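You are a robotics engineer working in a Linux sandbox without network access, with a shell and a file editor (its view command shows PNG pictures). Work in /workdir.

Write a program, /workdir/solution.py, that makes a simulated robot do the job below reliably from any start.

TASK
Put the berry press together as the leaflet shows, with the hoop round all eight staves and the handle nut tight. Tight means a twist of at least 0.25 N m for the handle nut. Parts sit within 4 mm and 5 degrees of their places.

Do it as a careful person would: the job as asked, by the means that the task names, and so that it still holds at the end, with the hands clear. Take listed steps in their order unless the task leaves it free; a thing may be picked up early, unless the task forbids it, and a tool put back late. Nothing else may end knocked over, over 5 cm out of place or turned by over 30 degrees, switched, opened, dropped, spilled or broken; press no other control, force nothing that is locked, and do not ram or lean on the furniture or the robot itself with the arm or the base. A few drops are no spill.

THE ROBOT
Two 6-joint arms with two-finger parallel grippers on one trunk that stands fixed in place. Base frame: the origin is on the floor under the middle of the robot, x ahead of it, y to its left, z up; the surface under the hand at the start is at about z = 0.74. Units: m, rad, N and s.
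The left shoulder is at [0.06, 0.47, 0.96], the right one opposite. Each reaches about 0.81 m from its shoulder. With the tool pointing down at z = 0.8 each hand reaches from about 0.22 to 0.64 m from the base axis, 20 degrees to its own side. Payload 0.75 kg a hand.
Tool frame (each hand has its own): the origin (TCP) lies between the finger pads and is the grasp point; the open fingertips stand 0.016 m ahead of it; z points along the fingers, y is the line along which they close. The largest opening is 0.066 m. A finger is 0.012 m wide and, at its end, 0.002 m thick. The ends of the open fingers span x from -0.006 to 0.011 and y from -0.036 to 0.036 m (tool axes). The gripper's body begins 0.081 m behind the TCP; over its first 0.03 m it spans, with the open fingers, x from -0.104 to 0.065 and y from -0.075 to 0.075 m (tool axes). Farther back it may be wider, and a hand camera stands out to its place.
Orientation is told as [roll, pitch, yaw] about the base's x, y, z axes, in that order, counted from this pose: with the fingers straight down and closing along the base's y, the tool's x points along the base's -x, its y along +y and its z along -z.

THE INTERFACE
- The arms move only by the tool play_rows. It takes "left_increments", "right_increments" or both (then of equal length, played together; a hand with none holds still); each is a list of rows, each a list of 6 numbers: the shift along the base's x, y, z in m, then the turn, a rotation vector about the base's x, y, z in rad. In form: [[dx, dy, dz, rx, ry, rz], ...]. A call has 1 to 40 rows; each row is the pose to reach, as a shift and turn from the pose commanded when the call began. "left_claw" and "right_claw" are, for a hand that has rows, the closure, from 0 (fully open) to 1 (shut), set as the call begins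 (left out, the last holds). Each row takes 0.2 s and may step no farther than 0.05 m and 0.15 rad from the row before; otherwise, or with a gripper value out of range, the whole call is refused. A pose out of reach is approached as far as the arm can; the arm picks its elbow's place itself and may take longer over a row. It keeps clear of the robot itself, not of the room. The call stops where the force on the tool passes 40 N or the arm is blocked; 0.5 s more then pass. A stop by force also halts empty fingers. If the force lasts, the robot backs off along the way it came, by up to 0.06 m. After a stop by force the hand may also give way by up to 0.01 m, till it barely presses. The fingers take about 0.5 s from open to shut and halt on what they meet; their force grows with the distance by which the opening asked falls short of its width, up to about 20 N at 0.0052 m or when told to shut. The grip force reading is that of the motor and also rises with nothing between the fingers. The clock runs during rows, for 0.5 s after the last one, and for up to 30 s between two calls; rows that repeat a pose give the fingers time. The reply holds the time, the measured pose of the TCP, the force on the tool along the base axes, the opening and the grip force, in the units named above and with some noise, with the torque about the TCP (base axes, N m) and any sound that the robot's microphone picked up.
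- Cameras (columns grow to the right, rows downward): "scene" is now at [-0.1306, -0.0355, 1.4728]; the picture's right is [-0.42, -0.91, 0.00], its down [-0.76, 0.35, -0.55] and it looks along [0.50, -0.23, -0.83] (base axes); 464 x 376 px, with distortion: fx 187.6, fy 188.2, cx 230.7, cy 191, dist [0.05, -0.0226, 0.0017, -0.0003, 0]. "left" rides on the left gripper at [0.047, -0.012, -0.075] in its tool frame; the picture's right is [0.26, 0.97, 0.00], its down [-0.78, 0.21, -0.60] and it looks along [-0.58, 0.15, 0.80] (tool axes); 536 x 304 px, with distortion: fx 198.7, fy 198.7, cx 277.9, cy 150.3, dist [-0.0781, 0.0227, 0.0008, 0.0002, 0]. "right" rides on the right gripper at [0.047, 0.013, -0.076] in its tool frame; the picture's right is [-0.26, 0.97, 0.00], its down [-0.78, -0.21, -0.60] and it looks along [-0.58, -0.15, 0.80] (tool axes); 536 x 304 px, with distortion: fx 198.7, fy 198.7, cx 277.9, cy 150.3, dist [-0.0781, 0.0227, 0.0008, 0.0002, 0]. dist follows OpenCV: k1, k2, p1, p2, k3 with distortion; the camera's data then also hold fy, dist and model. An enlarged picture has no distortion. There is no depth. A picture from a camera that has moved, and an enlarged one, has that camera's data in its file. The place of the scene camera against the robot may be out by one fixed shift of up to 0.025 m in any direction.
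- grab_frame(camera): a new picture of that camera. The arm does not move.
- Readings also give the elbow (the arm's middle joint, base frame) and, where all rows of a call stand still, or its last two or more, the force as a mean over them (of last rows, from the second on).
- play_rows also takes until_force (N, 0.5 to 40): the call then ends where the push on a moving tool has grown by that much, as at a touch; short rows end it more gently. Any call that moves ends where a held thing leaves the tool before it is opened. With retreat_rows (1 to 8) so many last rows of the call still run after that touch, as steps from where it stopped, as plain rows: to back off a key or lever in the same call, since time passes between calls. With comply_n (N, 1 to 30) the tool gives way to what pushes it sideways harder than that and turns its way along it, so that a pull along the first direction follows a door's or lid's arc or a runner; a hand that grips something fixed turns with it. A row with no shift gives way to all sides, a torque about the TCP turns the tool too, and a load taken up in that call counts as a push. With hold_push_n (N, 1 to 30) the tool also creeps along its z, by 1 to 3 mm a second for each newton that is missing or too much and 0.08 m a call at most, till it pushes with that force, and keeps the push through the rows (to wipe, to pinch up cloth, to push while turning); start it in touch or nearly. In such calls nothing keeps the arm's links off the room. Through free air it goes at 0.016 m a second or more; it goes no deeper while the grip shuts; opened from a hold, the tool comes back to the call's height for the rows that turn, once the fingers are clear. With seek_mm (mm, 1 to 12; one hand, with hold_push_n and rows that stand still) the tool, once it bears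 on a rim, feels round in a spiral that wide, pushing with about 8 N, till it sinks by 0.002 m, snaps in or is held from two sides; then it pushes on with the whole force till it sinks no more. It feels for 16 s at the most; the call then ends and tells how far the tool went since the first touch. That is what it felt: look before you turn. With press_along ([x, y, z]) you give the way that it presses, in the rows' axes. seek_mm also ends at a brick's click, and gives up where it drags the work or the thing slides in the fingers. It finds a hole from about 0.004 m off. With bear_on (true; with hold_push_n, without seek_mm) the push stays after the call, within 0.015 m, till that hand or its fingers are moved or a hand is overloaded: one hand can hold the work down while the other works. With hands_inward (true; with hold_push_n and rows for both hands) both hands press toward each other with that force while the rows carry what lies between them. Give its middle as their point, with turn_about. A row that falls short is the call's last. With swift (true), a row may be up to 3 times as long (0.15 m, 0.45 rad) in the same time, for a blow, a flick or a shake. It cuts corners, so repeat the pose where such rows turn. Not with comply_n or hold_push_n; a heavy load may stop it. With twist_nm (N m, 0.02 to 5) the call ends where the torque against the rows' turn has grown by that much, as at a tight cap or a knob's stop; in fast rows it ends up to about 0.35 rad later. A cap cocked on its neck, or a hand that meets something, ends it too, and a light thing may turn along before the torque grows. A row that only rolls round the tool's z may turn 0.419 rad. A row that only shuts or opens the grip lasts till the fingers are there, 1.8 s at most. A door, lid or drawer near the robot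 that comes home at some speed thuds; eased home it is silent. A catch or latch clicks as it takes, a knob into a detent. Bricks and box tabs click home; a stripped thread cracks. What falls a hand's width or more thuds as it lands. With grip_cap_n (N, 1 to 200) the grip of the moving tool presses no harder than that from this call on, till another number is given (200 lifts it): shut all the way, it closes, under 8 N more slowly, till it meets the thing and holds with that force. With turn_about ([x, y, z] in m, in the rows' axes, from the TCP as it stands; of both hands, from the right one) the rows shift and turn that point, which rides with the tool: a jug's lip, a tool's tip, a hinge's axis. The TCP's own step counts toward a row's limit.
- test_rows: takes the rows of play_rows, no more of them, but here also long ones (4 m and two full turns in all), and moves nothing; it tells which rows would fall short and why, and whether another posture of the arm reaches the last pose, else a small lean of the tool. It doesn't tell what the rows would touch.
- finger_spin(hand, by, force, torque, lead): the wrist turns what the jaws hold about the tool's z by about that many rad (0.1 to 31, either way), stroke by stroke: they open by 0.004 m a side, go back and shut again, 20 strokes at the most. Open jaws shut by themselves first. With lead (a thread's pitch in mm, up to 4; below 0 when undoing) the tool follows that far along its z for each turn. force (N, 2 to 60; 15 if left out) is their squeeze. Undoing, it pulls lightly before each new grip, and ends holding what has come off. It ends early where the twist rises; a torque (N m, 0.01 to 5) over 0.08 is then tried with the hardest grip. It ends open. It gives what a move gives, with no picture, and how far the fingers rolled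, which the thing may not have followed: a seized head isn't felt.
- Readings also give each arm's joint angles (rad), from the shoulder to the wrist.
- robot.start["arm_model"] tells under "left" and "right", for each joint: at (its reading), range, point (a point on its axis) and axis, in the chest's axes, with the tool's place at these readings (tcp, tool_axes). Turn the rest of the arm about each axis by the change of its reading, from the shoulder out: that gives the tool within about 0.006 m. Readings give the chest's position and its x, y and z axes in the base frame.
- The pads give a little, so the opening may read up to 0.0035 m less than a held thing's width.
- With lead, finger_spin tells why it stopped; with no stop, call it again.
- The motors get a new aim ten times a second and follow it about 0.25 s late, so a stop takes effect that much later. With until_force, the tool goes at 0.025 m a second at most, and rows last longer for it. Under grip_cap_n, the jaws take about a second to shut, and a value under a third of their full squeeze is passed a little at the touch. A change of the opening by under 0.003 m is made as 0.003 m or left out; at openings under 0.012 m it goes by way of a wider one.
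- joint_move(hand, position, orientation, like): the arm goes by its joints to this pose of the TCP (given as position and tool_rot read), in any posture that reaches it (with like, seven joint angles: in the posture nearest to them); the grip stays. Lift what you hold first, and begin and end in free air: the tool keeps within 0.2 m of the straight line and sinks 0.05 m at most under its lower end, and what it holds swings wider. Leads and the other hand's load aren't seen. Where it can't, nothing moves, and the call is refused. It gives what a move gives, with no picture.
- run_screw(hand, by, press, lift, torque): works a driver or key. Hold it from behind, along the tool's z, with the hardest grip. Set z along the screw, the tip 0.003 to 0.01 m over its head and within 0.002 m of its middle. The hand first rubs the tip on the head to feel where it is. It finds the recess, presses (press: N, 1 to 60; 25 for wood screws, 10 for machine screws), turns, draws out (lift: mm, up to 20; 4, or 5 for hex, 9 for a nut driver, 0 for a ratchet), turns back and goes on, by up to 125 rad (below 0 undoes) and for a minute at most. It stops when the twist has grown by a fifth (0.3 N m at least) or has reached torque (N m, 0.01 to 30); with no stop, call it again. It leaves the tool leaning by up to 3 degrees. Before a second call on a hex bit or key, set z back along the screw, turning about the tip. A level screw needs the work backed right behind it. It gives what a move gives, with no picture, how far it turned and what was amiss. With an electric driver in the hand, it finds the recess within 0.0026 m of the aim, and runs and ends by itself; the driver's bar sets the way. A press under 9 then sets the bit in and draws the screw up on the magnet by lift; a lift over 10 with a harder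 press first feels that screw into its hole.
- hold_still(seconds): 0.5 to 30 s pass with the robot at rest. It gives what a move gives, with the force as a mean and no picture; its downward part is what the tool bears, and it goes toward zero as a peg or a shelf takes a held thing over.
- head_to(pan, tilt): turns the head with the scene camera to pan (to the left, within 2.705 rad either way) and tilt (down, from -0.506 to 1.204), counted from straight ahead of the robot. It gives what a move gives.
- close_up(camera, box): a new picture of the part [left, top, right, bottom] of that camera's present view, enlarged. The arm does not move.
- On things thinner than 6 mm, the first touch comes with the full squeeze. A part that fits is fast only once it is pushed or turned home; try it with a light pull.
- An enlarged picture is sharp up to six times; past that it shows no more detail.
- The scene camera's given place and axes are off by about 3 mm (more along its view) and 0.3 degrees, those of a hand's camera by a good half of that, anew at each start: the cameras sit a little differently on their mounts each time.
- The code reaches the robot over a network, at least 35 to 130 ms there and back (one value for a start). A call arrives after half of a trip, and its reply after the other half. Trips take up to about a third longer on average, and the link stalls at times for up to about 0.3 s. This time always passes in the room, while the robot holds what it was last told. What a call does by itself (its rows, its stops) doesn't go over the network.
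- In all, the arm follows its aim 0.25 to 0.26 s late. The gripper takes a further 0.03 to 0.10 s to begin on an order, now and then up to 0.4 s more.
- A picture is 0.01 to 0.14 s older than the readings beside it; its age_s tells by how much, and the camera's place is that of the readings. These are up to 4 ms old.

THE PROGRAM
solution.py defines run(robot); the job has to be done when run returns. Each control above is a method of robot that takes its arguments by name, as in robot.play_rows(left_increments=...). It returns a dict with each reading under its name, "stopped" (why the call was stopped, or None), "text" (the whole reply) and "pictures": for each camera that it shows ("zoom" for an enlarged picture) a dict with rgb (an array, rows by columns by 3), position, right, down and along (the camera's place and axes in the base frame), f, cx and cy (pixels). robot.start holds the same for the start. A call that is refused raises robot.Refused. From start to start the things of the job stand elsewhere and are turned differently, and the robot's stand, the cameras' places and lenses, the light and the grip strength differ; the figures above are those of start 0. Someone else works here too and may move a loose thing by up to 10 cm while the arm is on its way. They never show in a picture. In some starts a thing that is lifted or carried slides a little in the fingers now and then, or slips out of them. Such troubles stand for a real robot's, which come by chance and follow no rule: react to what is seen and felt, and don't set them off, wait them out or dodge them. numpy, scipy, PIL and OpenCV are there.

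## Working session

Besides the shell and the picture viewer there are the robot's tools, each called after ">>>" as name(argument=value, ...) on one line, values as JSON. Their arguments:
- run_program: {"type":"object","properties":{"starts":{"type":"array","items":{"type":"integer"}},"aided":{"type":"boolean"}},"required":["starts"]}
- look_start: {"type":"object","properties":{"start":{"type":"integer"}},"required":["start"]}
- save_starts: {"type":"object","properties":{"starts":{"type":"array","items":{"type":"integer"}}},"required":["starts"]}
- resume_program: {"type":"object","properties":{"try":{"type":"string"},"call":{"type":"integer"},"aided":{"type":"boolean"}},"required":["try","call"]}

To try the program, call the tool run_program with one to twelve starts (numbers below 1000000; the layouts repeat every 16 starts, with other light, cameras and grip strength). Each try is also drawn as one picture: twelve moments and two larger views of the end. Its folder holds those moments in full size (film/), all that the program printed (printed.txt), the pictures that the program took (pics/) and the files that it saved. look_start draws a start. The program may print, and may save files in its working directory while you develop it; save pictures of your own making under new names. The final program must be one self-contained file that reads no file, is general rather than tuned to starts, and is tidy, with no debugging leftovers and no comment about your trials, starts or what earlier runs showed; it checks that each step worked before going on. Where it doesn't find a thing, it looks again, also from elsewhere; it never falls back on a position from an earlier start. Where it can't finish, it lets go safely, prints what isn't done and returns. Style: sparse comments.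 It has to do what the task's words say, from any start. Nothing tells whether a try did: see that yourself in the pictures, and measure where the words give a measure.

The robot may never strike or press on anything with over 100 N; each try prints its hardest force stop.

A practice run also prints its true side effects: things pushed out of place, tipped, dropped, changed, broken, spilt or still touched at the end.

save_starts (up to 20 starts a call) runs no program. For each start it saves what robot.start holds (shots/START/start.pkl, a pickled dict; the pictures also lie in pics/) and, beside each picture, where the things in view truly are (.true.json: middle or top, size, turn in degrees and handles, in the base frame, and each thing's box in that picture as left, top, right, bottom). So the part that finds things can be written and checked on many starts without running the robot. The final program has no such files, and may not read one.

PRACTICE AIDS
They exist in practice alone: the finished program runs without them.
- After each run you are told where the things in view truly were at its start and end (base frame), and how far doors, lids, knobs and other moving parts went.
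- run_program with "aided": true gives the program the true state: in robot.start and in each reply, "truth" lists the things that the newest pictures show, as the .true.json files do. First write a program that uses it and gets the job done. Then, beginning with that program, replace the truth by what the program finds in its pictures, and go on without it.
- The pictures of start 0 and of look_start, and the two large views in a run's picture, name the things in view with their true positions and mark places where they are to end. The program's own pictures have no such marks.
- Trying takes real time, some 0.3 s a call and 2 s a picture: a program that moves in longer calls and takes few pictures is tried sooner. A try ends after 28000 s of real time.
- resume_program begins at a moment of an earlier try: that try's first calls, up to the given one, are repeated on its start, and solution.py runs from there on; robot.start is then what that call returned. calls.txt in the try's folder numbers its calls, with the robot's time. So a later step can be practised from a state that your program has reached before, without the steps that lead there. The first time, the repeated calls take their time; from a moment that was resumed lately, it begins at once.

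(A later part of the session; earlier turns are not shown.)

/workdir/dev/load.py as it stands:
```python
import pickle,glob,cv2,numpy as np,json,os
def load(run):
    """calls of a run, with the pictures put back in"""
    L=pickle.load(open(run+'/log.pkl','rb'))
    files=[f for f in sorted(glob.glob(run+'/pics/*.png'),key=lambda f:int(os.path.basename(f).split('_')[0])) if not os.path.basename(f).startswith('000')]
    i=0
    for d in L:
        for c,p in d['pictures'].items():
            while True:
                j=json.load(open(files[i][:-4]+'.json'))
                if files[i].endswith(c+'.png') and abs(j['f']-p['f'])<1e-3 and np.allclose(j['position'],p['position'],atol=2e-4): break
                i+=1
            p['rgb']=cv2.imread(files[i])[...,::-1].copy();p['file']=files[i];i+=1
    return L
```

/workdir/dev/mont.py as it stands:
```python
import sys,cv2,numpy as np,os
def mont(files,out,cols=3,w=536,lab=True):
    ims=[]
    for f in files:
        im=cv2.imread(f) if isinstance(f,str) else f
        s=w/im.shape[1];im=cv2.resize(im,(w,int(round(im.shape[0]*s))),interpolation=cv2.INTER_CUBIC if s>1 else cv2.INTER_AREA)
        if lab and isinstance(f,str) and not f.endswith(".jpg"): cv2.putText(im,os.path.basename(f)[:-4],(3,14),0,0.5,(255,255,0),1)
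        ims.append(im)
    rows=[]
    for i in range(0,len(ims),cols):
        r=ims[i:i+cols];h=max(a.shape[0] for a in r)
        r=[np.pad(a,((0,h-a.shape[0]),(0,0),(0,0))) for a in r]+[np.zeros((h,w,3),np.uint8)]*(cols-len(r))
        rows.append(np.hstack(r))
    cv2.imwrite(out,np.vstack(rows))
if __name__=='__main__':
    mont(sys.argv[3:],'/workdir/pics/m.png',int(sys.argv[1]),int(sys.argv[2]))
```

```bash
cd /workdir && cat src/d_arm.py src/f_hand.py
```

```text
# ---------------------------------------------------------------- the arms

LOW = np.array([-2.2, -1.7, 0.45, -2.9, 0.22, -3.0])
HIGH = np.array([2.2, 1.19, 2.7, 2.9, 2.13, 3.0])
EASE = np.array([0.3, 0.15, 0.6, 1.4, 0.3, 0.4])
PLAY = np.array([5.5, 10.5, 8, 3, 2, 5]) * 1e-3  # how far friction lets each joint trail its aim
DOWN = np.diag([-1.0, 1, -1])
TIP = np.array([3.5, 0, 16]) * MM
DECK_EDGE = np.array([0.174, 0, 0.834])
HAND_CORE = np.array([(0, 0, -190), (0, 0, -145), (0, 42, -95), (0, -42, -95), (28, 0, -90), (-75, 0, -120), (0, 28, -40), (0, -28, -40), (0, 0, 4)]) * MM

GRIPPER = Kind("gripper", Shape([box(29, 79, -115, -77), slab(25, 72, -33, 33, -109, -66), slab(-114, -25, -30, 30, -154, -92),
                                 box(39, 44, -239, -111)], step=0.1))
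FOREARM = Kind("forearm", Shape([drum(40, -40, 320)], step=0.1))


def skin(shape, step):
    """Points spread over a shape's surface."""
    points = []
    for corners in shape.pieces:
        for triangle in corners[ConvexHull(corners).simplices]:
            n = int(2 * norm(triangle - np.roll(triangle, 1, 0)).max() / step) + 1
            points.append(np.array([(i, j, n - i - j) for i in range(n + 1) for j in range(n + 1 - i)]) @ triangle / n)
    points = np.vstack([shape.corners] + points)
    return points[np.unique(np.rint(points / step), axis=0, return_index=True)[1]]


FINGER_SKIN, GRIPPER_SKIN, FOREARM_SKIN = (skin(k.shape, s * MM) for k, s in ((FINGERS[0], 5), (GRIPPER, 13), (FOREARM, 20)))


def hand_points(gap):
    finger = FINGER_SKIN + Y * gap / 2
    return np.vstack([finger, finger * [1, -1, 1], GRIPPER_SKIN])


class Arm:
    """An arm's geometry as its motors read it, and the errors of that reading."""

    def __init__(self, name):
        self.name = name
        self.shoulder = np.array([0.06, 0.47 if name == "left" else -0.47, 0.96])
        self.shift, self.bias = np.zeros(3), np.zeros(6)
        self.park = self.inverse(pose(self.shoulder * [0, 1.06, 0] + [0.29, 0, 1.15], DOWN))

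    def links(self, q):
        forearm = pose(self.shoulder) @ spin(Z, q[..., 0]) @ spin(Y, q[..., 1]) @ pose([0.06, 0, 0.3]) @ spin(Y, q[..., 2])
        return forearm, forearm @ pose(Z * 0.3) @ spin(Z, q[..., 3]) @ spin(Y, q[..., 4]) @ spin(Z, q[..., 5]) @ pose(Z * 0.2)

    def forward(self, q):
        return self.links(q)[1]

    def inverse(self, T):
        x, y, z = np.moveaxis(T[..., :3, 3] - 0.2 * T[..., :3, 2] - self.shoulder, -1, 0)
        pan, out, upper = np.arctan2(y, x), np.hypot(x, y), np.hypot(0.06, 0.3)
        reach = np.hypot(out, z)
        lean = np.arctan2(out, z) - np.arccos(((upper ** 2 + reach ** 2 - 0.09) / (2 * upper * reach)).clip(-1, 1))
        lift, fore = lean - np.arctan2(0.06, 0.3), np.arctan2(out - upper * np.sin(lean), z - upper * np.cos(lean))
        M = (spin(Y, -fore) @ spin(Z, -pan) @ T)[..., :3, :3]
        return np.stack([pan, lift, wrap(fore - lift), np.arctan2(M[..., 1, 2], M[..., 0, 2]), np.arccos(M[..., 2, 2].clip(-1, 1)),
                         np.arctan2(M[..., 2, 1], -M[..., 2, 0])], -1)

    def strain(self, q, leeway=0.0):
        """How awkward postures are; infinite out of reach or too near the robot's own deck."""
        out = 0.06 * np.cos(q[..., 1]) + 0.3 * (np.sin(q[..., 1]) + np.sin(q[..., 1] + q[..., 2]))
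        room = np.concatenate([np.minimum(q - LOW, HIGH - q) / EASE, (out[..., None] - 0.16) / 0.08, np.ones_like(q[..., :1])], -1)
        able = (room > -leeway).all(-1)
        over = (apply(self.forward(q[able]), HAND_CORE) - DECK_EDGE)[..., ::2]
        room[able, -1:] = (norm(over.clip(0)).min(-1, keepdims=True) - 0.048) / 0.018
        return np.where((room > -leeway).all(-1), (1 - room).clip(0) ** 2 @ [3, 3, 7, 3, 4, 3, 3, 3], np.inf)

    def tool_at(self, q):
        return pose(self.shift) @ self.forward(q + self.bias)

    def joints(self, T):
        return self.inverse(pose(-self.shift) @ T) - self.bias

    def body(self, q, carried):
        """Points on the forearm and the given ones, which ride on the tool."""
        forearm, tool = (pose(self.shift) @ T for T in self.links(q + self.bias))
        return np.concatenate([apply(forearm, FOREARM_SKIN), apply(tool, carried)], -2)


class Terrain:
    """The table as a height map, grown by a series of margins (mm)."""

    CORNER = np.array([0.05, -1.05, TABLE])
    MARGINS = np.array([0, 1, 2, 3, 5, 7, 10, 14, 20, 28])

    def __init__(self, things):
        height = np.full((900, 1800), -99, np.int16)
        pieces = [(apply(t.T, p) - self.CORNER) / MM for t in things for p in t.kind.shape.pieces]
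        for piece in sorted(pieces, key=lambda p: p[:, 2].max()):
            cv2.fillConvexPoly(height, cv2.convexHull(np.rint(piece[:, 1::-1]).astype(np.int32)), round(piece[:, 2].max()))
        levels = []
        for margin in range(self.MARGINS[-1] + 1):
            if margin in self.MARGINS:
                levels.append(height)
            height = cv2.dilate(height, cv2.getStructuringElement(cv2.MORPH_RECT if margin % 2 else cv2.MORPH_CROSS, (3, 3)))
        self.levels = np.stack(levels, -1)

    def clearance(self, points):
        """For each set of points, its distance (mm) from the things; none if it touches the table."""
        p = ((points - self.CORNER) / MM).reshape(-1, 3)
        i, j = np.rint(p[:, :2]).astype(int).clip(0, [899, 1799]).T
        near = p[:, 2] < self.levels[i, j, -1] + self.MARGINS[-1]
        clear = np.where(p[:, 2] < 1, 0.0, self.MARGINS[-1])
        above = p[near, 2:] - self.levels[i[near], j[near]]
        clear[near] = np.minimum(clear[near], np.maximum(above, np.r_[0, self.MARGINS[:-1]]).min(1))
        return clear.reshape(points.shape[:-1]).min(-1)


def route(arm, start, goal, carried, terrain):
    """Postures, one for each row, that lead over the things and slow down near them."""

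    def lookouts(q):
        T = arm.tool_at(q)
        inward = unit((arm.shoulder - T[:3, 3]) * [1, 1, 0])
        found = arm.joints(pose([Z * up + inward * back for up in (0.03, 0.07, 0.11, 0.16) for back in (0, up / 2)]) @ T)
        return [q] + list(found[np.isfinite(arm.strain(found)) & (np.abs(found - q).max(1) < 1.2)])

    def leg(a, b):
        key = a.tobytes() + b.tobytes()
        if key not in legs:
            qs = np.linspace(a, b, int(np.abs((b - a) * [0.6, 0.6, 0.5, 0.25, 0.25, 0.12]).sum() / 0.025) + 2)
            T, points = arm.tool_at(qs), arm.body(qs, carried)
            clear, low = terrain.clearance(points), points[..., 2].min(1) - TABLE
            clear = np.minimum(clear[1:], clear[:-1])
            step = offset(T[1:], T[:-1])
            rows = np.maximum(norm(step[:, :3]) / 0.04, norm(step[:, 3:]) / 0.125) * (1 + 3 * ramp(clear, 26, 4))
            risk = 12 * ramp(clear, 10, 0) ** 2 * rows + 500 * norm(step[:, :2]) * ramp(low[1:], 0.125, 0.07)
            blocked = (clear < 1) & (norm(T[1:, :3, 3] - first) > 0.04)
            legs[key] = qs[1:], rows, (rows + risk).sum() + (np.inf if blocked.any() else 0)
        return legs[key]

    legs, first, best, least = {}, arm.tool_at(start)[:3, 3], None, np.inf
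    ends = sorted(((leg(start, a)[2] + leg(b, goal)[2], i, j, a, b) for i, a in enumerate(lookouts(start))
                   for j, b in enumerate(lookouts(goal))), key=lambda end: end[:3])
    for middle in ([], [arm.park]):
        for cost, _, _, a, b in ends:
            stops = [a, *middle, b]
            if cost + np.abs(np.diff(stops, axis=0)).max(1).sum() * 7 < least:
                cost += sum(leg(p, q)[2] for p, q in itertools.pairwise(stops))
                if cost < least:
                    best, least = [start, *stops, goal], cost
    if best is None:
        raise Trouble("no free way for the arm")
    parts = [leg(p, q) for p, q in itertools.pairwise(best)]
    qs, clock = np.vstack([start] + [p[0] for p in parts]), np.r_[0, np.cumsum(np.concatenate([p[1] for p in parts]))]
    ticks = np.linspace(0, clock[-1], int(clock[-1]) + 2)[1:]
    return np.array([np.interp(ticks, clock, joint) for joint in qs.T]).T


# ---------------------------------------------------------------- the hands and their cameras

def camera_pose(picture):
    axes = np.array([picture[k] for k in ("right", "down", "along")]).T
    return pose(picture["position"], Rotation.from_matrix(axes).as_matrix())


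def pixels_of(lens, T, points):
    local = apply(inv(T), points)
    return local[:, :2] / local[:, 2:].clip(0.01) * lens["f"] + [lens["cx"], lens["cy"]]


def close_up(robot, camera, pixels, margin):
    size = np.array(robot.start["pictures"][camera]["rgb"].shape[1::-1])
    low, high = (pixels.min(0) - margin).clip(0, size), (pixels.max(0) + margin).clip(0, size)
    half = size / 2 * np.clip(((high - low) / size).max(), 1 / 6, 1)
    middle = ((low + high) / 2).clip(half, size - half)
    return robot.close_up(camera=camera, box=np.r_[middle - half, middle + half].clip(0).tolist())["pictures"]["zoom"]


def corners_of(things):
    return np.vstack([apply(t.T, t.kind.shape.corners) for t in things])


class Hand(Arm):
    def __init__(self, robot, name):
        super().__init__(name)
        self.robot, self.lens = robot, robot.start["pictures"][name]
        self.slack, self.tint, self.held = np.zeros(6), None, None
        self.read(robot.start)
        self.given_mount = self.mount = inv(self.forward(self.q)) @ camera_pose(self.lens)

    def read(self, reply):
        turn = Rotation.from_euler("xyz", reply[self.name + "_tool_rot"]).as_matrix()
        self.q = self.inverse(pose(reply[self.name + "_position"], turn @ DOWN))
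        self.gap, self.reply = reply[self.name + "_finger_gap"], reply

    @property
    def tool(self):
        return self.tool_at(self.q)

    @property
    def load(self):
        return Thing(self.held.kind, self.tool @ self.held.T)

    @property
    def fingers(self):
        return [Thing(kind, self.tool @ pose(Y * side * self.gap / 2)) for kind, side in zip(FINGERS, (1, -1))]

    @property
    def limbs(self):
        return self.fingers + [Thing(GRIPPER, self.tool), Thing(FOREARM, pose(self.shift) @ self.links(self.q + self.bias)[0])]

    def play(self, path, opening=None, **options):
        """Follows postures, one a row, aiming past them by the joints' play; tells why it stopped, if it did."""
        start, slack, aims = self.q, self.slack, [self.q + self.slack]
        for before, goal in itertools.pairwise([start, *path]):
            slack = slack + np.clip(3 * (goal - before), np.minimum(0, -0.9 * PLAY - slack), np.maximum(0, 0.9 * PLAY - slack))
            for n in itertools.count(2):
                T = self.forward(between := np.linspace(aims[-1], goal + slack, n))
                if (norm(offset(T[1:], T[:-1]).reshape(-1, 2, 3)) < [0.048, 0.145]).all():
                    break
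            aims += list(between[1:])
        if len(aims) > 41 or np.min(path, axis=0)[2] < 0.33:
            raise Trouble(f"the {self.name} arm cannot reach there")
        if opening is not None:
            options[self.name + "_claw"] = float(np.clip(1 - opening / 0.066, 0, 1))
        rows = offset(self.forward(np.array(aims[1:])), self.forward(aims[0]))
        self.read(self.robot.play_rows(**{self.name + "_increments": rows.tolist()}, **options))
        moved = self.q - start
        if np.abs(path[-1] - start).max() > 0.06:
            self.slack = slack
        else:
            self.slack = np.clip(aims[-1] - self.q, -1.3 * PLAY, 1.3 * PLAY)
            self.slack += 0.6 * ramp(np.abs(moved), 0.0015, 0.006) * (np.sign(moved) * PLAY - self.slack)
        if self.reply["stopped"]:
            self.slack = np.zeros(6)
        return self.reply["stopped"]

    def follow(self, path, opening=None):
        path = np.vstack([path, path[-1:]])
        for part in np.array_split(path, len(path) // 28 + 1):
            if self.play(part, opening):
                raise Trouble(f"the {self.name} arm was stopped on its way: {self.reply['stopped']}")
            if norm(offset(self.tool, self.tool_at(part[-1]))[:3]) > 0.04:
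                raise Trouble(f"the {self.name} arm fell short")

    def slide(self, T, speed=0.05, **options):
        """Moves the tool in a straight line."""
        step = offset(T, self.tool)
        n = min(30, int(max(norm(step[:3]) / speed / 0.2, norm(step[3:]) / 0.1)) + 1)
        return self.play(self.joints(nudged(self.tool, np.outer(np.arange(1, n + 1) / n, step))), **options)

    def miss(self, T, point):
        return (apply(self.tool, point) - apply(T, point))[0]

    def servo(self, T, point=TIP, within=(0.7, 0.7, 1.0), **options):
        """Corrects the tool until a point that rides with it lies within so many mm of its place."""
        for _ in range(5):
            if norm(self.miss(T, point) / within) < MM and norm(offset(self.tool, T)[3:]) < 0.9 * DEG:
                return
            if self.play([self.joints(T)], **options):
                return

    def feel(self, T, point, force, speed=0.025):
        """Goes toward a pose until it is there or is held back; tells how far the point still has to go."""
        way = unit(-self.miss(T, point))

        def left():
            return -self.miss(T, point) @ way

        for _ in range(25):
            before = left()
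            if not self.slide(T, speed, until_force=force) and left() < 4 * MM or left() < 2 * MM:
                break
            if before - left() < 4 * MM:
                before = left()  # friction can pass for a touch, so a short plain push decides
                self.slide(pose(-way * max(0, before - 3.5 * MM)) @ T)
                if before - left() < 1.5 * MM or left() < 2 * MM:
                    break
        return left()

    def grip(self, opening):
        self.play([self.q] * 3, opening)

    def look(self, points, margin=14):
        picture = close_up(self.robot, self.name, pixels_of(self.lens, self.tool @ self.mount, points), margin)
        self.q = self.inverse(camera_pose(picture) @ inv(self.given_mount))
        view = View(picture["rgb"], self.tool @ self.mount, picture["f"], (picture["cx"], picture["cy"]), self.fingers, self.tint)
        self.tint = view.tint if self.tint is None else self.tint
        return view


class Head:
    """The scene camera, turned to the table."""

    def __init__(self, robot):
        robot.head_to(pan=-0.2, tilt=0.92)
        self.robot, self.lens = robot, robot.grab_frame(camera="scene")["pictures"]["scene"]
        self.correction, self.tint = np.eye(4), None

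    def overview(self, blockers):
        grid = np.mgrid[ZONE[0, 0]:ZONE[1, 0]:20j, ZONE[0, 1]:ZONE[1, 1]:40j, TABLE:TABLE + 0.06:2j].reshape(3, -1).T
        pixels = pixels_of(self.lens, camera_pose(self.lens), grid)
        tile = np.array(self.lens["rgb"].shape[1::-1]) / 5.9
        cells, counts = np.unique((pixels - pixels.min(0)) // tile, axis=0, return_counts=True)
        boxes = [pixels] + [pixels.min(0) + tile * [cell, cell + 1] for cell in cells[counts > 12]]
        pictures = [close_up(self.robot, "scene", corners, 4) for corners in boxes]
        rgb, f, centre = mosaic(pictures)
        view = View(rgb, self.correction @ camera_pose(pictures[0]), f, centre, blockers)
        self.tint = view.tint
        return view

    def look(self, points, blockers, margin=6):
        picture = close_up(self.robot, "scene", pixels_of(self.lens, self.correction @ camera_pose(self.lens), points), margin)
        return View(picture["rgb"], self.correction @ camera_pose(picture), picture["f"], (picture["cx"], picture["cy"]), blockers, self.tint)


class Calibration:
    """Finds the arms' joint errors, the cameras' mounts and the scene's shift from sightings of the base."""

    SPREAD = np.r_[np.array([20, 20, 8]) * MM, 0.5 * DEG, np.tile(np.r_[[2.5 * DEG] * 6, [1.5 * MM] * 3, [0.2 * DEG] * 3], 2)]

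    def __init__(self, hands, base):
        self.hands, self.surveyed, self.x = hands, base, np.zeros(len(self.SPREAD))
        self.sightings = {hand: [] for hand in hands}

    def add(self, hand, view, fit, base):
        noise = inv(fit.info + prior(50, 10)) + inv(prior(0.4, 0.12, view.T, fit.pivot))
        middle = inv(base) @ pose(fit.pivot)
        self.sightings[hand].append((hand.q, inv(view.T) @ fit.motion @ pose(fit.pivot), middle, np.linalg.cholesky(inv(noise)).T))
        self.x = least_squares(self.misfit, self.x, loss="soft_l1", f_scale=2.5, max_nfev=12).x
        self.misfit(self.x)

    def misfit(self, x):
        errors = x * self.SPREAD
        self.base, misfits = self.surveyed @ spin(Z, errors[3]), [x]
        for hand, own in zip(self.hands, errors[4:].reshape(2, 12)):
            hand.shift, hand.bias, hand.mount = errors[:3], own[:6], nudged(hand.given_mount, own[6:])
            if self.sightings[hand]:
                q, seen, middle, weight = map(np.array, zip(*self.sightings[hand]))
                misfits.append((weight @ offset(hand.tool_at(q) @ hand.mount @ seen, self.base @ middle)[..., None]).ravel())
        return np.concatenate(misfits)


def sight_base(view, base, others):
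    """Fits the base in a view whose own pose may be far out; gives the fit and the pose it started from."""
    red = cv2.morphologyEx((view.colour("red") > 0.5).astype(np.uint8), cv2.MORPH_CLOSE, np.ones((5, 5)))
    labels = cv2.connectedComponents(red)[1]
    if not labels.any():
        return None, base
    patch = ndimage.binary_fill_holes(labels == np.bincount(labels[labels > 0]).argmax())
    tries, random = [], np.random.default_rng(0)
    for k in range(12):
        T = base @ pose(R=rot(random.normal(0, [2.5, 2.5, 4]) * DEG * (k > 0)))
        for _ in range(3 * (k != 1)):
            shown = view.mask([Thing(BASE, T)]) > view.mask(view.blockers + others)
            if shown.any():
                middle = T[:3, 3] + Z * 0.04
                pixel = view.project(middle) + (np.argwhere(patch).mean(0) - np.argwhere(shown).mean(0))[::-1]
                depth = view.f / view.scale(middle) * np.clip(shown.sum() / patch.sum(), 0.8, 1.25) ** 0.5
                T = pose(apply(view.T, np.r_[(pixel - view.centre) / view.f, 1] * depth)[0] - middle) @ T
        for reaches in ((7, 5, 3.5, 2.5, 1.5), (3, 2, 1.3, 0.8)):
            start, fit = T, Fit([view], press_at(T), prior(10, 4), reaches, others=others)
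            T = fit.motion @ T
        tries.append((fit, start))
        if fit.support > 0.8:
            break
    return max(tries, key=lambda t: t[0].support)


def lookouts(hand, target, distances, terrain, floor):
    """Postures from which a hand's camera has a point in clear view."""
    random = np.random.default_rng(0)
    n, to = 1500, target - hand.shoulder
    R = (spin(Z, np.arctan2(to[1], to[0]) + random.uniform(-1.2, 1.2, n)) @ spin(Y, random.uniform(-1.2, 0.2, n))
         @ pose(R=DOWN) @ spin(Z, random.uniform(-2.5, 2.5, n)))
    ahead = hand.mount[:3, 3] + np.outer(random.uniform(*distances, n), unit(np.array([-0.3, -5 * hand.mount[1, 3], 1])))
    q = hand.joints(pose(target) @ R @ pose(-ahead))
    q = q[hand.strain(q) < 1.5]
    points = hand.body(q, hand_points(0.066)[::3])
    roomy = np.min([terrain.clearance(points + shift * 0.03) for shift in (X, Y, -Y)], axis=0) >= 20
    return q[roomy & (points[..., 2].min(1) > floor)]
```

```bash
cd /workdir && cat dev/zdev.py dev/m1.py dev/m4.py dev/m5.py dev/build.sh dev/lg.sh dev/t_plan.py
```

```text
# ================================================================ DEV LAYER
import pickle, time, traceback, base64, zlib, io
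np.set_printoptions(precision=1, suppress=True, linewidth=200)
LOG = open("log.txt", "w", buffering=1)
NCALL = [0]; CLOCK = [0.0]; T0 = time.time(); VIEWS = []; TRUTH = [None]
def say(*a): print("%6.1f #%d" % (CLOCK[0], NCALL[0]), *a, file=LOG)
class Tap:
    def __init__(s, robot): s._r = robot; s.start = robot.start; s.Refused = robot.Refused; TRUTH[0] = robot.start.get("truth")
    def __getattr__(s, name):
        f = getattr(s._r, name)
        def call(**k):
            NCALL[0] += 1
            r = f(**k); CLOCK[0] = r.get("clock", CLOCK[0])
            if r.get("truth"): TRUTH[0] = r["truth"]
            extra = [l for l in r.get("text", "").split("\n") if l and not l.startswith(("left_", "right_", "chest", "head", "clock", "left joints", "right joints", "stops so far")) and "changed by as much" not in l]
            if name not in ("close_up", "grab_frame") and extra: say("   !", name, " / ".join(extra)[:260])
            return r
        return call
def draw(view, things, k=1):
    im = cv2.resize(np.clip(view.rgb - 6, 0, 255).astype(np.uint8)[..., ::-1], None, fx=k, fy=k, interpolation=cv2.INTER_CUBIC)
    for t in things:
        P, o, ol, _ = t.kind.shape.edges(apply(inv(t.T), view.eye)[0]); P = apply(t.T, P)
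        v = view.unhidden(P, [x for x in things if x is not t] + view.blockers)
        for u, l in zip((view.project(P[v]) + .5) * k - .5, ol[v]): cv2.circle(im, tuple(int(a) for a in np.round(u * 16)), 12, (0, 255, 0) if l else (255, 120, 0), -1, shift=4)
    return im
def shot(tag, view, things):
    im = draw(view, things); cv2.putText(im, "%d %s" % (NCALL[0], tag), (4, 14), 0, .5, (0, 255, 255), 1)
    cv2.imwrite("v%04d_%s.jpg" % (NCALL[0], tag.split()[0]), im, [1, 88])
def wrap_method(cls, name):
    def deco(g):
        f = getattr(cls, name); setattr(cls, name, lambda *a, **k: g(f, *a, **k))
    return deco
def tilt(T): return np.degrees(np.arccos(min(1, -T[2, 2])))
LASTVIEW = [None]; LASTFIT = [None]
@wrap_method(Hand, "look")
def _(f, s, *a, **k):
    v = LASTVIEW[0] = f(s, *a, **k); VIEWS.append(dict(call=NCALL[0], hand=s.name, T=v.T, f=v.f, centre=v.centre, tool=s.tool, gap=s.gap, tint=s.tint, held=s.held and (s.held.kind.name, s.held.T), things=[(t.kind.name, t.T, t.rest) for t in JOB[0].things if t.kind.name != "leaflet"]))
    return v
@wrap_method(Fit, "__init__")
def _(f, s, *a, **k): f(s, *a, **k); LASTFIT[0] = s
@wrap_method(Hand, "play")
def _(f, s, path, opening=None, **k):
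    r = f(s, path, opening, **k); e = offset(s.tool @ pose(TIP), s.tool_at(path[-1]) @ pose(TIP))
    say("     play", s.name[0], len(path), k or "", "err", e[:3] / MM, e[3:] / DEG, "q %.2f %.2f" % (s.q[2], s.q[4]), "F", np.array(s.reply[s.name + "_contact_force"]), "gap %.1f" % (s.gap / MM), "STOP" if r else "")
    return r
@wrap_method(Calibration, "add")
def _(f, s, hand, view, fit, base):
    x = offset(fit.motion @ base, s.surveyed); f(s, hand, view, fit, base)
    say("  cal", hand.name, "sup %.2f" % fit.support, x[:3] / MM, x[3:] / DEG, "bias", hand.bias / DEG, "shift", hand.shift / MM, "mount", offset(hand.mount, hand.given_mount)[:3] / MM)
@wrap_method(Job, "refit")
def _(f, s, view, thing, reaches):
    T = thing.T; r = f(s, view, thing, reaches); x = offset(r.T, T)
    if r.shown > .05: say("  refit", thing.kind.name, thing.centre / MM, "score %.2f shown %.2f" % (r.score, r.shown), x[:2] / MM, "rise %.1f yaw %.1f" % (r.rise / MM, x[5] / DEG))
    if thing is TARGET[0]: shot("refit %.2f" % r.score, view, [Thing(r.kind, raised(r.T, r.rise))])
    return r
@wrap_method(Job, "check_load")
def _(f, s, hand):
    T = hand.held.T
    try: return f(s, hand)
    finally:
        if hand.held:
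            x = offset(hand.held.T, T); shot("load %.2f" % hand.held.score, LASTVIEW[0], [hand.load])
            say("  load sup %.2f seen %d" % (hand.held.score, LASTFIT[0].seen), x[:3] / MM, x[3:] / DEG, truth_of(hand.load))
@wrap_method(Job, "sight_press")
def _(f, s, hand):
    M = f(s, hand); fit = LASTFIT[0]; say("  press sup %.2f seen %d" % (fit.support, fit.seen), fit.x[:3] / MM, fit.x[3:] / DEG)
    shot("press %.2f" % fit.support, LASTVIEW[0], [Thing(t.kind, M @ t.T) for t in s.press + s.placed] + ([hand.load] if hand.held else [])); return M
@wrap_method(Job, "lower")
def _(f, s, hand, aim, *a, **k):
    r = f(s, hand, aim, *a, **k); say("  lower", hand.miss(aim, hand.held.T[:3, 3]) / MM); return r
@wrap_method(Hand, "feel")
def _(f, s, T, point, *a, **k):
    r = f(s, T, point, *a, **k); say("  feel left %.1f" % (r / MM), s.miss(T, point) / MM); return r
TARGET = [None]; JOB = [None]; SHIFT = [None]
def truth_of(thing):
    if not TRUTH[0]: return ""
    c = [np.array(t["centre"]) for t in TRUTH[0] if "centre" in t]
    if SHIFT[0] is None: SHIFT[0] = np.median([min((t.centre - x for t in JOB[0].loose), key=norm) for x in c], 0)
    return "truth %s" % (min((thing.centre - SHIFT[0] - x for x in c), key=norm) / MM)
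@wrap_method(Job, "pick")
def _(f, s, m):
    TARGET[0] = m.source.thing
    say("PICK", m.source.thing.kind.name, m.arm.name, "at", m.source.thing.centre / MM, "rest", m.source.thing.rest, "w %.0f tilt %.0f>%.0f" % (m.grasp.width / MM, tilt(m.source.T @ m.turn_in @ m.grasp.T), tilt(m.target.T @ m.turn_out @ m.grasp.T)), "to", m.target.T[:3, 3] / MM, "real %.0f" % (time.time() - T0))
    return f(s, m)
@wrap_method(Job, "note")
def _(f, s, found):
    f(s, found)
    for t in found: say("  found", t.kind.name, t.centre / MM, "rest", t.rest, "score %.2f" % t.score)
@wrap_method(Head, "overview")
def _(f, s, *a):
    v = f(s, *a); cv2.imwrite("v%04d_overview.jpg" % NCALL[0], np.clip(v.rgb - 6, 0, 255).astype(np.uint8)[..., ::-1]); return v
@wrap_method(Job, "__init__")
def _(f, s, robot): JOB[0] = s; f(s, robot)
@wrap_method(Job, "get_bearings")
def _(f, s): f(s); truth_of(s.press[0]); say("BASE", s.press[0].T[:3, 3] / MM, heading(s.press[0].T) / DEG, "true shift", SHIFT[0] is not None and SHIFT[0] / MM); checkpoint("bearings")
NAMED = {k.name: k for k in PARTS + (RACK, PEG, BASE, SCREW)}
NAMED.update({"g%s%d" % (k.name, i): g for k, gs in GRASPS.items() for i, g in enumerate(gs)})
class Pk(pickle.Pickler):
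    def persistent_id(s, o):
        if isinstance(o, Tap): return "robot"
        if isinstance(o, Kind) and o.name in NAMED: return o.name
        if isinstance(o, np.ndarray) and o.ndim == 3 and o.dtype == np.uint8: return "img%d,%d" % o.shape[:2]
        if isinstance(o, type) and o.__name__ in globals() and o.__module__ == __name__: return "cls" + o.__name__
def checkpoint(tag):
    with open("ck%04d.pkl" % NCALL[0], "wb") as f: Pk(f).dump((JOB[0], NCALL[0], SHIFT[0]))
    say("CHECKPOINT", tag)
def restore(robot, data):
    class Un(pickle.Unpickler):
        def persistent_load(s, k):
            if k == "robot": return robot
            if k.startswith("img"): return np.zeros((*map(int, k[3:].split(",")), 3), np.uint8)
            return globals()[k[3:]] if k.startswith("cls") else NAMED[k]
    JOB[0], NCALL[0], SHIFT[0] = Un(io.BytesIO(zlib.decompress(base64.b64decode(data)))).load()
    robot.start = dict(robot.start, pictures={"scene": JOB[0].head.lens, **{h.name: h.lens for h in JOB[0].hands}})
    return JOB[0]
def guarded(body):
    def run(robot):
        try: body(Tap(robot))
        except Exception as e: say(traceback.format_exc()); print("EXC", repr(e)[:200])
        say("END real %.0f" % (time.time() - T0)); pickle.dump(VIEWS, open("views.pkl", "wb"))
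    return run
@guarded
def run(robot):
    if STATE:
        job = restore(robot, STATE); new = leaflet_steps(job.press[0].T)
        job.steps = [(k, s if k is STAVE or not s else n) for (k, s), (_, n) in zip(job.steps, new)]
    else:
        job = Job(robot); job.get_bearings(); job.steps = leaflet_steps(job.press[0].T)
    for kind, seats in job.steps[:-1]:
        fails = 0
        while seats and fails < 3:
            try: job.fit_part(kind, seats); checkpoint(kind.name); say("  placed", truth_of(job.placed[-1]))
            except Trouble as e:
                say("TROUBLE", e); fails += 1
                if any(h.held for h in job.hands): raise
                for h in job.hands:
                    if np.abs(h.q - h.park).max() > .1: h.grip(.066); h.slide(raised(h.tool, .05))
                job.survey()
    for h in job.hands: job.park(h)
    v = job.head.look(corners_of(job.press), job.limbs); shot("end", v, job.press + job.placed); checkpoint("end")
@guarded
def run(robot):
    job = restore(robot, STATE); B = job.press[0].T
    def nt(r=None):
        robot.grab_frame(camera="scene"); t = [t for t in TRUTH[0] if "nut" in t["name"]]
        nt.t = t[0]; return t[0]["yaw"], t[0]["tilt"], t[0]["foot_top_z"][0]
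    seats = [Site(B @ pose(Z * .194, rot(Z * y * DEG)), mouth=.017, entry=.037) for y in range(0, 180, 15)]
    move = job.choose(NUT, seats); job.pick(move); h = move.arm; site = move.target
    seat = job.carry(h, site); h.slide(raised(seat @ inv(h.held.T), site.mouth + .008)); local = job.sight_press(h); job.check_load(h)
    aim, foot = local @ seat @ inv(h.held.T), h.held.T[:3, 3]
    h.servo(raised(aim, site.mouth + .0035), foot, (.7, .7, 1.8))
    h.feel(raised(aim, 0), foot, 6, .012); say("down", h.miss(aim, foot) / MM, nt())
    nut = job.let_go(h); say("released", nt(), heading(nut.T) / DEG); job.placed.append(nut)
    C = (local @ seat)[:3, 3]; away = unit((C - h.shoulder) * [1, 1, 0]); lean = 34
    R = min((Grasp(0, np.cross(Z, away), (0, 0, 0), -away, lean, f).T[:3, :3] for f in (1, -1)), key=lambda R: R[2, 0]); say("tool z", R[:, 2], "x", R[:, 0])
    P = TIP - Z * 6 * MM; a0 = heading(nut.T) + np.pi / 2
    def at(t, up=0):
        z = max(0, 12 - 3 * t / 2 / np.pi) + 14.3 + up
        return pose(C + away * .003 + rot(Z * (a0 - t)) @ X * .034 + Z * z * MM - R @ P, R)
    job.travel(h, h.joints(at(0, 40)), 0); h.slide(at(0, 20)); h.servo(at(0, 20), within=(2, 2, 2)); h.slide(at(0)); h.servo(at(0), within=(2, 2, 2))
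    def rep(t):
        tan = -np.cross(Z, rot(Z * (a0 - t)) @ X); e = h.miss(at(t), P); F = np.array(h.reply["right_contact_force"])
        say("crank %.0f" % (t / DEG), "lag %.1f" % (-e @ tan / MM), "e", e / MM, "Ft %.1f" % (F @ tan), F, nt())
        return -e @ tan
    t = 0
    for k in range(15):
        ts = t + np.arange(1, 7) * 15 * DEG; t = ts[-1]
        if h.play([h.joints(at(x)) for x in ts]): break
        rep(t)
    for k in range(90):
        t += 7.5 * DEG; h.play([h.joints(at(t))])
        if rep(t) > .006: break
    v = job.head.look(corners_of([nut]), [], 12); shot("scene", v, [])
    h.slide(at(t - 20 * DEG)); h.slide(at(t - 20 * DEG, 40)); say("after crank", nt())
    T = pose(C, rot(Z * nt.t["yaw"] * DEG)); g = GRASPS[NUT][0]
    G = min((T @ s @ g.T for s in spin(Z, HALF)), key=lambda G: h.joints(G)[5])
    job.travel(h, h.joints(raised(G, .05)), .05); h.slide(raised(G, .02)); h.servo(raised(G, .02)); h.slide(G); h.servo(G); h.grip(0); checkpoint("gripped")
    for k in range(60):
        r = robot.play_rows(right_increments=[[0, 0, 0, 0, 0, -.04]] * 3); h.read(r)
        say("turn %.1f" % ((k + 1) * .04 / DEG), "q6 %.1f" % (h.q[5] / DEG), "M", r["right_torque"], "gap", h.gap, nt())
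        if "crack" in r["text"] or r["stopped"] or abs(r["right_torque"][2]) > 3: break
@guarded
def run(robot):
    start = robot.start; job = restore(robot, STATE); h = job.hands[1]; h.read(robot.hold_still(seconds=.5)); G = h.q.copy(); e6 = np.eye(6)[5]
    h.grip(.05); h.slide(raised(h.tool, .03)); h.follow(np.linspace(h.q, h.q - e6 * np.pi, 24)); T = h.tool_at(G - e6 * np.pi); h.servo(raised(T, .025)); h.slide(T); h.servo(T); h.grip(0)
    def step(a, **k):
        n = int(a / .1) + 1; T = h.forward(h.q); rows = [list(offset(h.forward(h.q + e6 * a * (i + 1) / n), T)) for i in range(n)]
        r = robot.play_rows(right_increments=rows + rows[-1:], **k); h.read(r); robot.grab_frame(camera="scene"); t = [t for t in TRUTH[0] if "nut" in t["name"]]
        say("T q%.1f M%.2f g%.1f" % (h.q[5] / DEG, r["right_torque"][2], h.gap * 1e3), t and t[0]["yaw"]); return r
    step(2.2, twist_nm=.25); step(.6, twist_nm=.2)
    for k in range(24):
        r = step(.1)
        if "crack" in r["text"] or r["stopped"] or abs(r["right_torque"][2]) > 3: break
#!/bin/bash
# build.sh [main.py [checkpoint.pkl]] : dev build of solution.py; no arguments = clean build
cd /workdir
if [ $# -eq 0 ]; then cat src/[a-z]_*.py > solution.py; exit; fi
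cat src/[a-z]_*.py dev/zdev.py > solution.py
if [ -n "$2" ]; then python3 -c "import sys,zlib,base64;print('STATE=%r'%base64.b64encode(zlib.compress(open('$2','rb').read())))" >> solution.py; else echo "STATE=None" >> solution.py; fi
cat dev/$1 >> solution.py
python3 -m py_compile solution.py
#!/bin/bash
# lg.sh RUN FROM TO [pattern to drop]: log lines by call number
awk -v a=$2 -v b=$3 '{n=$2; sub("#","",n)} n+0>=a && n+0<=b' /workdir/runs/$1/log.txt | grep -vE "${4:-zzzz}" | sed -E "s/^ *[0-9.]+ //; s/\{'until_force': ([0-9]+)\}/uf\1/; s/ +/ /g; s/\[ /[/g" | cut -c1-${W:-150}
from lib import *
from multiprocessing import Pool
cv2.setNumThreads(1)
def world(s):
    B,lf,F=pickle.load(open('/workdir/dev/true%d.pkl'%s,'rb'))
    things=[Thing(KK[n],T,r) for n,T,r in F]
    fixed=press_at(B)+[Thing(Kind('leaflet',Shape([lf/MM],step=.05)),pose(Z*TABLE))]+[t for t in things if t.kind in(RACK,PEG)]
    return B,fixed,[t for t in things if t.kind in PARTS]
def desc(m):
    return '%s w%.0f tilt %.0f skew %d from %s rest %s to %s %s'%(m.arm.name[0],m.grasp.width*1e3,np.degrees(np.arccos(min(1,-(m.source.T@m.turn@m.grasp.T)[2,2]))),m.source.skew,m.source.thing.centre[:2],m.source.rest,m.target.T[:2,3],m.target.rest)
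def one(s):
    B,fixed,loose=world(s%16);job=Job.__new__(Job);job.hands=[Arm('left'),Arm('right')];job.press,job.fixed,job.placed,job.loose=fixed[:2],fixed[2:],[],loose
    if s>=16:
        r=np.random.default_rng(s)
        for h in job.hands: h.bias=r.uniform(-3,3,6)*DEG
    job.area=np.zeros((0,2));job.note([]);job.doubts=[];job.steps=leaflet_steps(B);out='start %d B %s\n'%(s,B[:2,3]);t0=time.time();nm=0
    def do(m,seats):
        k=m.source.thing.kind;loose.remove(m.source.thing)
        if m.target.rest is None: job.placed.append(Thing(k,raised(m.target.T,-.015*(k is HOOP))));seats.remove(m.target if k is not NUT else seats[0])
        else: loose.append(Thing(k,m.target.T,m.target.rest))
    for kind,seats in job.steps:
        for _ in range(5*(kind is STAVE and not job.placed[1:])):
            m=job.early_move()
            if not m: break
            nm+=1;out+='  early %s %s\n'%(m.source.thing.kind.name,desc(m));do(m,[])
        for _ in range(16):
            if not seats: break
            try: m=job.next_move(kind)
            except Trouble as e:
                out+='  FAIL %s %s\n'%(e,[(t.centre[:2].round(2),t.rest) for t in loose if t.kind is kind]);job.placed+=[Thing(kind,x.T) for x in seats];seats.clear();break
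            nm+=1;k=m.source.thing.kind
            if m.cost>LIM: out+='  %s%s %.1f %s\n'%('' if k is kind else 'CLEAR ',k.name,m.cost,desc(m))
            do(m,seats)
        else: out+='  LOOP\n';break
    return out+'  moves %d time %.0f'%(nm,time.time()-t0)
LIM=float(__import__('os').environ.get('LIM',14))
if __name__=='__main__':
    for m in Pool(2).imap(one,[int(a) for a in sys.argv[1:]] or range(16)): print(m,flush=True)
```

```bash
cd /workdir && ls runs runs/020* runs/015_start5 | head -150; cat dev/lib.py; W=170 dev/lg.sh 016_start5 0 9999 play | head -80
```

```text
runs:
002_start1
003_start2
004_start2
005_start0
005_start1
005_start2
005_start3
005_start4
005_start5
005_start6
005_start7
006_start10
006_start11
006_start12
006_start13
006_start14
006_start15
006_start8
006_start9
007_start4
007_start8
008_start8
009_start8
010_start14
010_start7
011_start14
011_start7
012_start14
012_start3
012_start5
012_start7
013_start14
013_start5
013_start7
014_start5
015_start5
016_start5
017_start5
018_start5
019_start5
020_start5

runs/015_start5:
calls.txt
ck0426.pkl
ck0453.pkl
ck0479.pkl
ck0536.pkl
ck0566.pkl
ck0594.pkl
ck0596.pkl
film
film.png
log.txt
pics
printed.txt
solution.py
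v0402_refit.jpg
v0404_refit.jpg
v0410_load.jpg
v0413_load.jpg
v0415_press.jpg
v0416_load.jpg
v0424_load.jpg
v0429_refit.jpg
v0431_refit.jpg
v0440_load.jpg
v0442_load.jpg
v0444_press.jpg
v0445_load.jpg
v0456_refit.jpg
v0458_refit.jpg
v0467_load.jpg
v0469_load.jpg
v0471_press.jpg
v0472_load.jpg
v0483_refit.jpg
v0486_refit.jpg
v0494_load.jpg
v0496_load.jpg
v0512_refit.jpg
v0516_refit.jpg
v0520_load.jpg
v0522_load.jpg
v0524_press.jpg
v0525_load.jpg
v0539_refit.jpg
v0542_refit.jpg
v0549_load.jpg
v0551_load.jpg
v0553_press.jpg
v0554_load.jpg
v0569_refit.jpg
v0572_refit.jpg
v0580_load.jpg
v0582_load.jpg
v0584_press.jpg
v0585_load.jpg
v0596_end.jpg
views.pkl

runs/020_start5:
calls.txt
film
film.png
log.txt
pics
printed.txt
solution.py
views.pkl
import sys,glob,pickle,time;sys.path[:0]=['/workdir/dev']
for _f in sorted(glob.glob('/workdir/src/[a-y]_*.py')): exec(compile(open(_f).read(),_f,'exec'),globals())
from load import load
from mont import mont
np.set_printoptions(precision=2,suppress=True,linewidth=200)
KN={'basket stave':STAVE,'screw sleeve':SLEEVE,'oak pressing disc':DISC,'spacer block':SPACER,'thrust head':HEAD,'brass ring':RING,'iron hoop':HOOP,'handle nut':NUT}
def runs(): return [glob.glob('/workdir/runs/00[56]_start%d'%s)[0] for s in range(16)]
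def campose(p): return pose(p['position'],np.array([p['right'],p['down'],p['along']]).T)
def mkview(p,T=None,**k): return View(p['rgb'],campose(p) if T is None else T,p['f'],(p['cx'],p['cy']),**k)
def draw(view,things,k=2,crop=None,others=(),text=None):
    im=cv2.resize((np.clip((view.rgb-6)*130/np.exp(view.tint[0])*.9,0,255)).astype(np.uint8)[...,::-1],None,fx=k,fy=k,interpolation=cv2.INTER_CUBIC);A=[]
    for t in things:
        P,o,ol,_=t.kind.shape.edges(apply(inv(t.T),view.eye)[0]);P=apply(t.T,P);v=view.unhidden(P,[x for x in things if x is not t]+list(others)+view.blockers)
        U=(view.project(P[v])+.5)*k-.5;A.append(U)
        for u,l in zip(U,ol[v]): cv2.circle(im,tuple(int(a) for a in np.round(u*16)),14,(0,255,0) if l else (255,120,0),-1,shift=4)
        if text and len(U): cv2.putText(im,text(t),tuple(int(a) for a in U.mean(0)),0,.5,(255,255,255),1)
    if crop:
        U=np.vstack(A)
        if len(U):
            c=((U.min(0)+U.max(0))/2).astype(int);h=int(np.ptp(U,axis=0).max()/2+crop);im=np.pad(im,((h,h),(h,h),(0,0)));im=im[c[1]:c[1]+2*h,c[0]:c[0]+2*h]
    return im
def sceneview(s):
    L=load(runs()[s]);P=[d['pictures']['zoom'] for d in L[4:17]];rgb,f,c=mosaic(P);v=View(rgb,campose(P[0]),f,c);B=find_base(v)
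    B0=pose([B[0,3],B[1,3],TABLE],rot(Z*heading(B)));v.T=B0@inv(B)@v.T;return v,B0,L
def top(v,c,half,z,res=.4):
    g=np.stack(np.meshgrid(np.arange(-half,half,res),np.arange(-half,half,res)),-1)*MM;P=np.dstack([c[0]-g[...,1],c[1]-g[...,0],np.full(g.shape[:2],z)])
    return np.clip(cv2.remap(v.rgb,v.project(P).astype(np.float32),None,cv2.INTER_CUBIC)*150/np.exp(v.tint[0]),0,255).astype(np.uint8)[...,::-1].copy()
import json
KK={k.name:k for k in PARTS+(RACK,PEG,BASE,SCREW)}
def runviews(run):
    "call -> (View, record) for the hand views of a run"
    d='/workdir/runs/'+run;J=[(json.load(open(f)),f[:-4]+'png') for f in sorted(glob.glob(d+'/pics/*_zoom.json'),key=lambda f:int(f.split('/')[-1].split('_')[0]))];out={};k=0
    for v in pickle.load(open(d+'/views.pkl','rb')):
        while abs(J[k][0]['f']-v['f'])+abs(J[k][0]['cx']-v['centre'][0])+abs(J[k][0]['cy']-v['centre'][1])>.3: k+=1
        v['file']=J[k][1];k+=1;out[v['call']]=v
    return out
def viewof(v):
    fingers=[Thing(kind,v['tool']@pose(Y*side*v['gap']/2)) for kind,side in zip(FINGERS,(1,-1))]
    return View(cv2.imread(v['file'])[...,::-1],v['T'],v['f'],v['centre'],fingers,v['tint'])
def thingsof(v): return [Thing(KK[n],T,r) for n,T,r in v['things']]
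#596 PICK handle nut right at [267.6 -168.5 752. ] rest 0 w 35 tilt 0>0 to [424.1 -252.7 934. ] real 355
#599 refit handle nut [266.3 -166.5 752. ] score 0.96 shown 1.00 [-1.2 2. ] rise 2.7 yaw -0.1
#602 refit handle nut [266.5 -166.5 752. ] score 0.93 shown 1.00 [0.2 -0. ] rise 3.4 yaw -0.1
#603 feel left 0.5 [0.2 0.5 0.5]
#606 load sup 0.90 seen 146 [0.5 -0.2 0.7] [-0. 0. 0.1] truth [-1.2 2.1 2.4]
#608 load sup 0.88 seen 145 [-0.1 0.1 0. ] [-0.1 0.1 -0.2] truth [-1.9 0.1 2.2]
#610 press sup 0.79 seen 667 [-0.3 0.5 2.3] [0.2 -0.1 0.1]
#611 load sup 0.89 seen 145 [0.2 -0. -0. ] [-0. 0.1 -0.1] truth [-1.9 0.4 2.6]
#617 above {'centre': [0.443, -0.249, 0.968], 'yaw': 75.0, 'tilt': 1, 'foot_top_z': [0.955, 0.981]}
#620 feel left 12.2 [1.8 -0.7 12.1]
#621 down [1.8 -0.7 12.1] {'centre': [0.445, -0.25, 0.958], 'yaw': 75.0, 'tilt': 0, 'foot_top_z': [0.946, 0.97]} q [0.5 0.3 1.4 0. 1.4 -0.8]
#621 CHECKPOINT nut on
#623 turn 1.0 {'hold_push_n': 4, 'twist_nm': 0.3} z [1.1 -0. 11.7] q6 0.23 F [7.3, 1.5, 8.9] M [-0.17, -0.05, 0.16] gap 0.0339 {'centre': [0.445, -0.25, 0.957], 'yaw': 18
#625 turn 1.0 {'hold_push_n': 4, 'twist_nm': 0.3} z [1.2 0.8 11. ] q6 1.25 F [3.5, -1.1, 5.8] M [-0.27, 0.33, 0.17] gap 0.0339 {'centre': [0.445, -0.25, 0.957], 'yaw': -3
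#627 turn 1.0 {'hold_push_n': 4, 'twist_nm': 0.3} z [2.1 1.2 10.4] q6 2.26 F [-6.1, -6.6, 5.4] M [-0.02, 0.21, 0.2] gap 0.0343 {'centre': [0.445, -0.25, 0.957], 'yaw': -9
#631 released {'centre': [0.445, -0.25, 0.957], 'yaw': -96.0, 'tilt': 0, 'foot_top_z': [0.945, 0.969]}
#632 CHECKPOINT released
#632 END real 426
```

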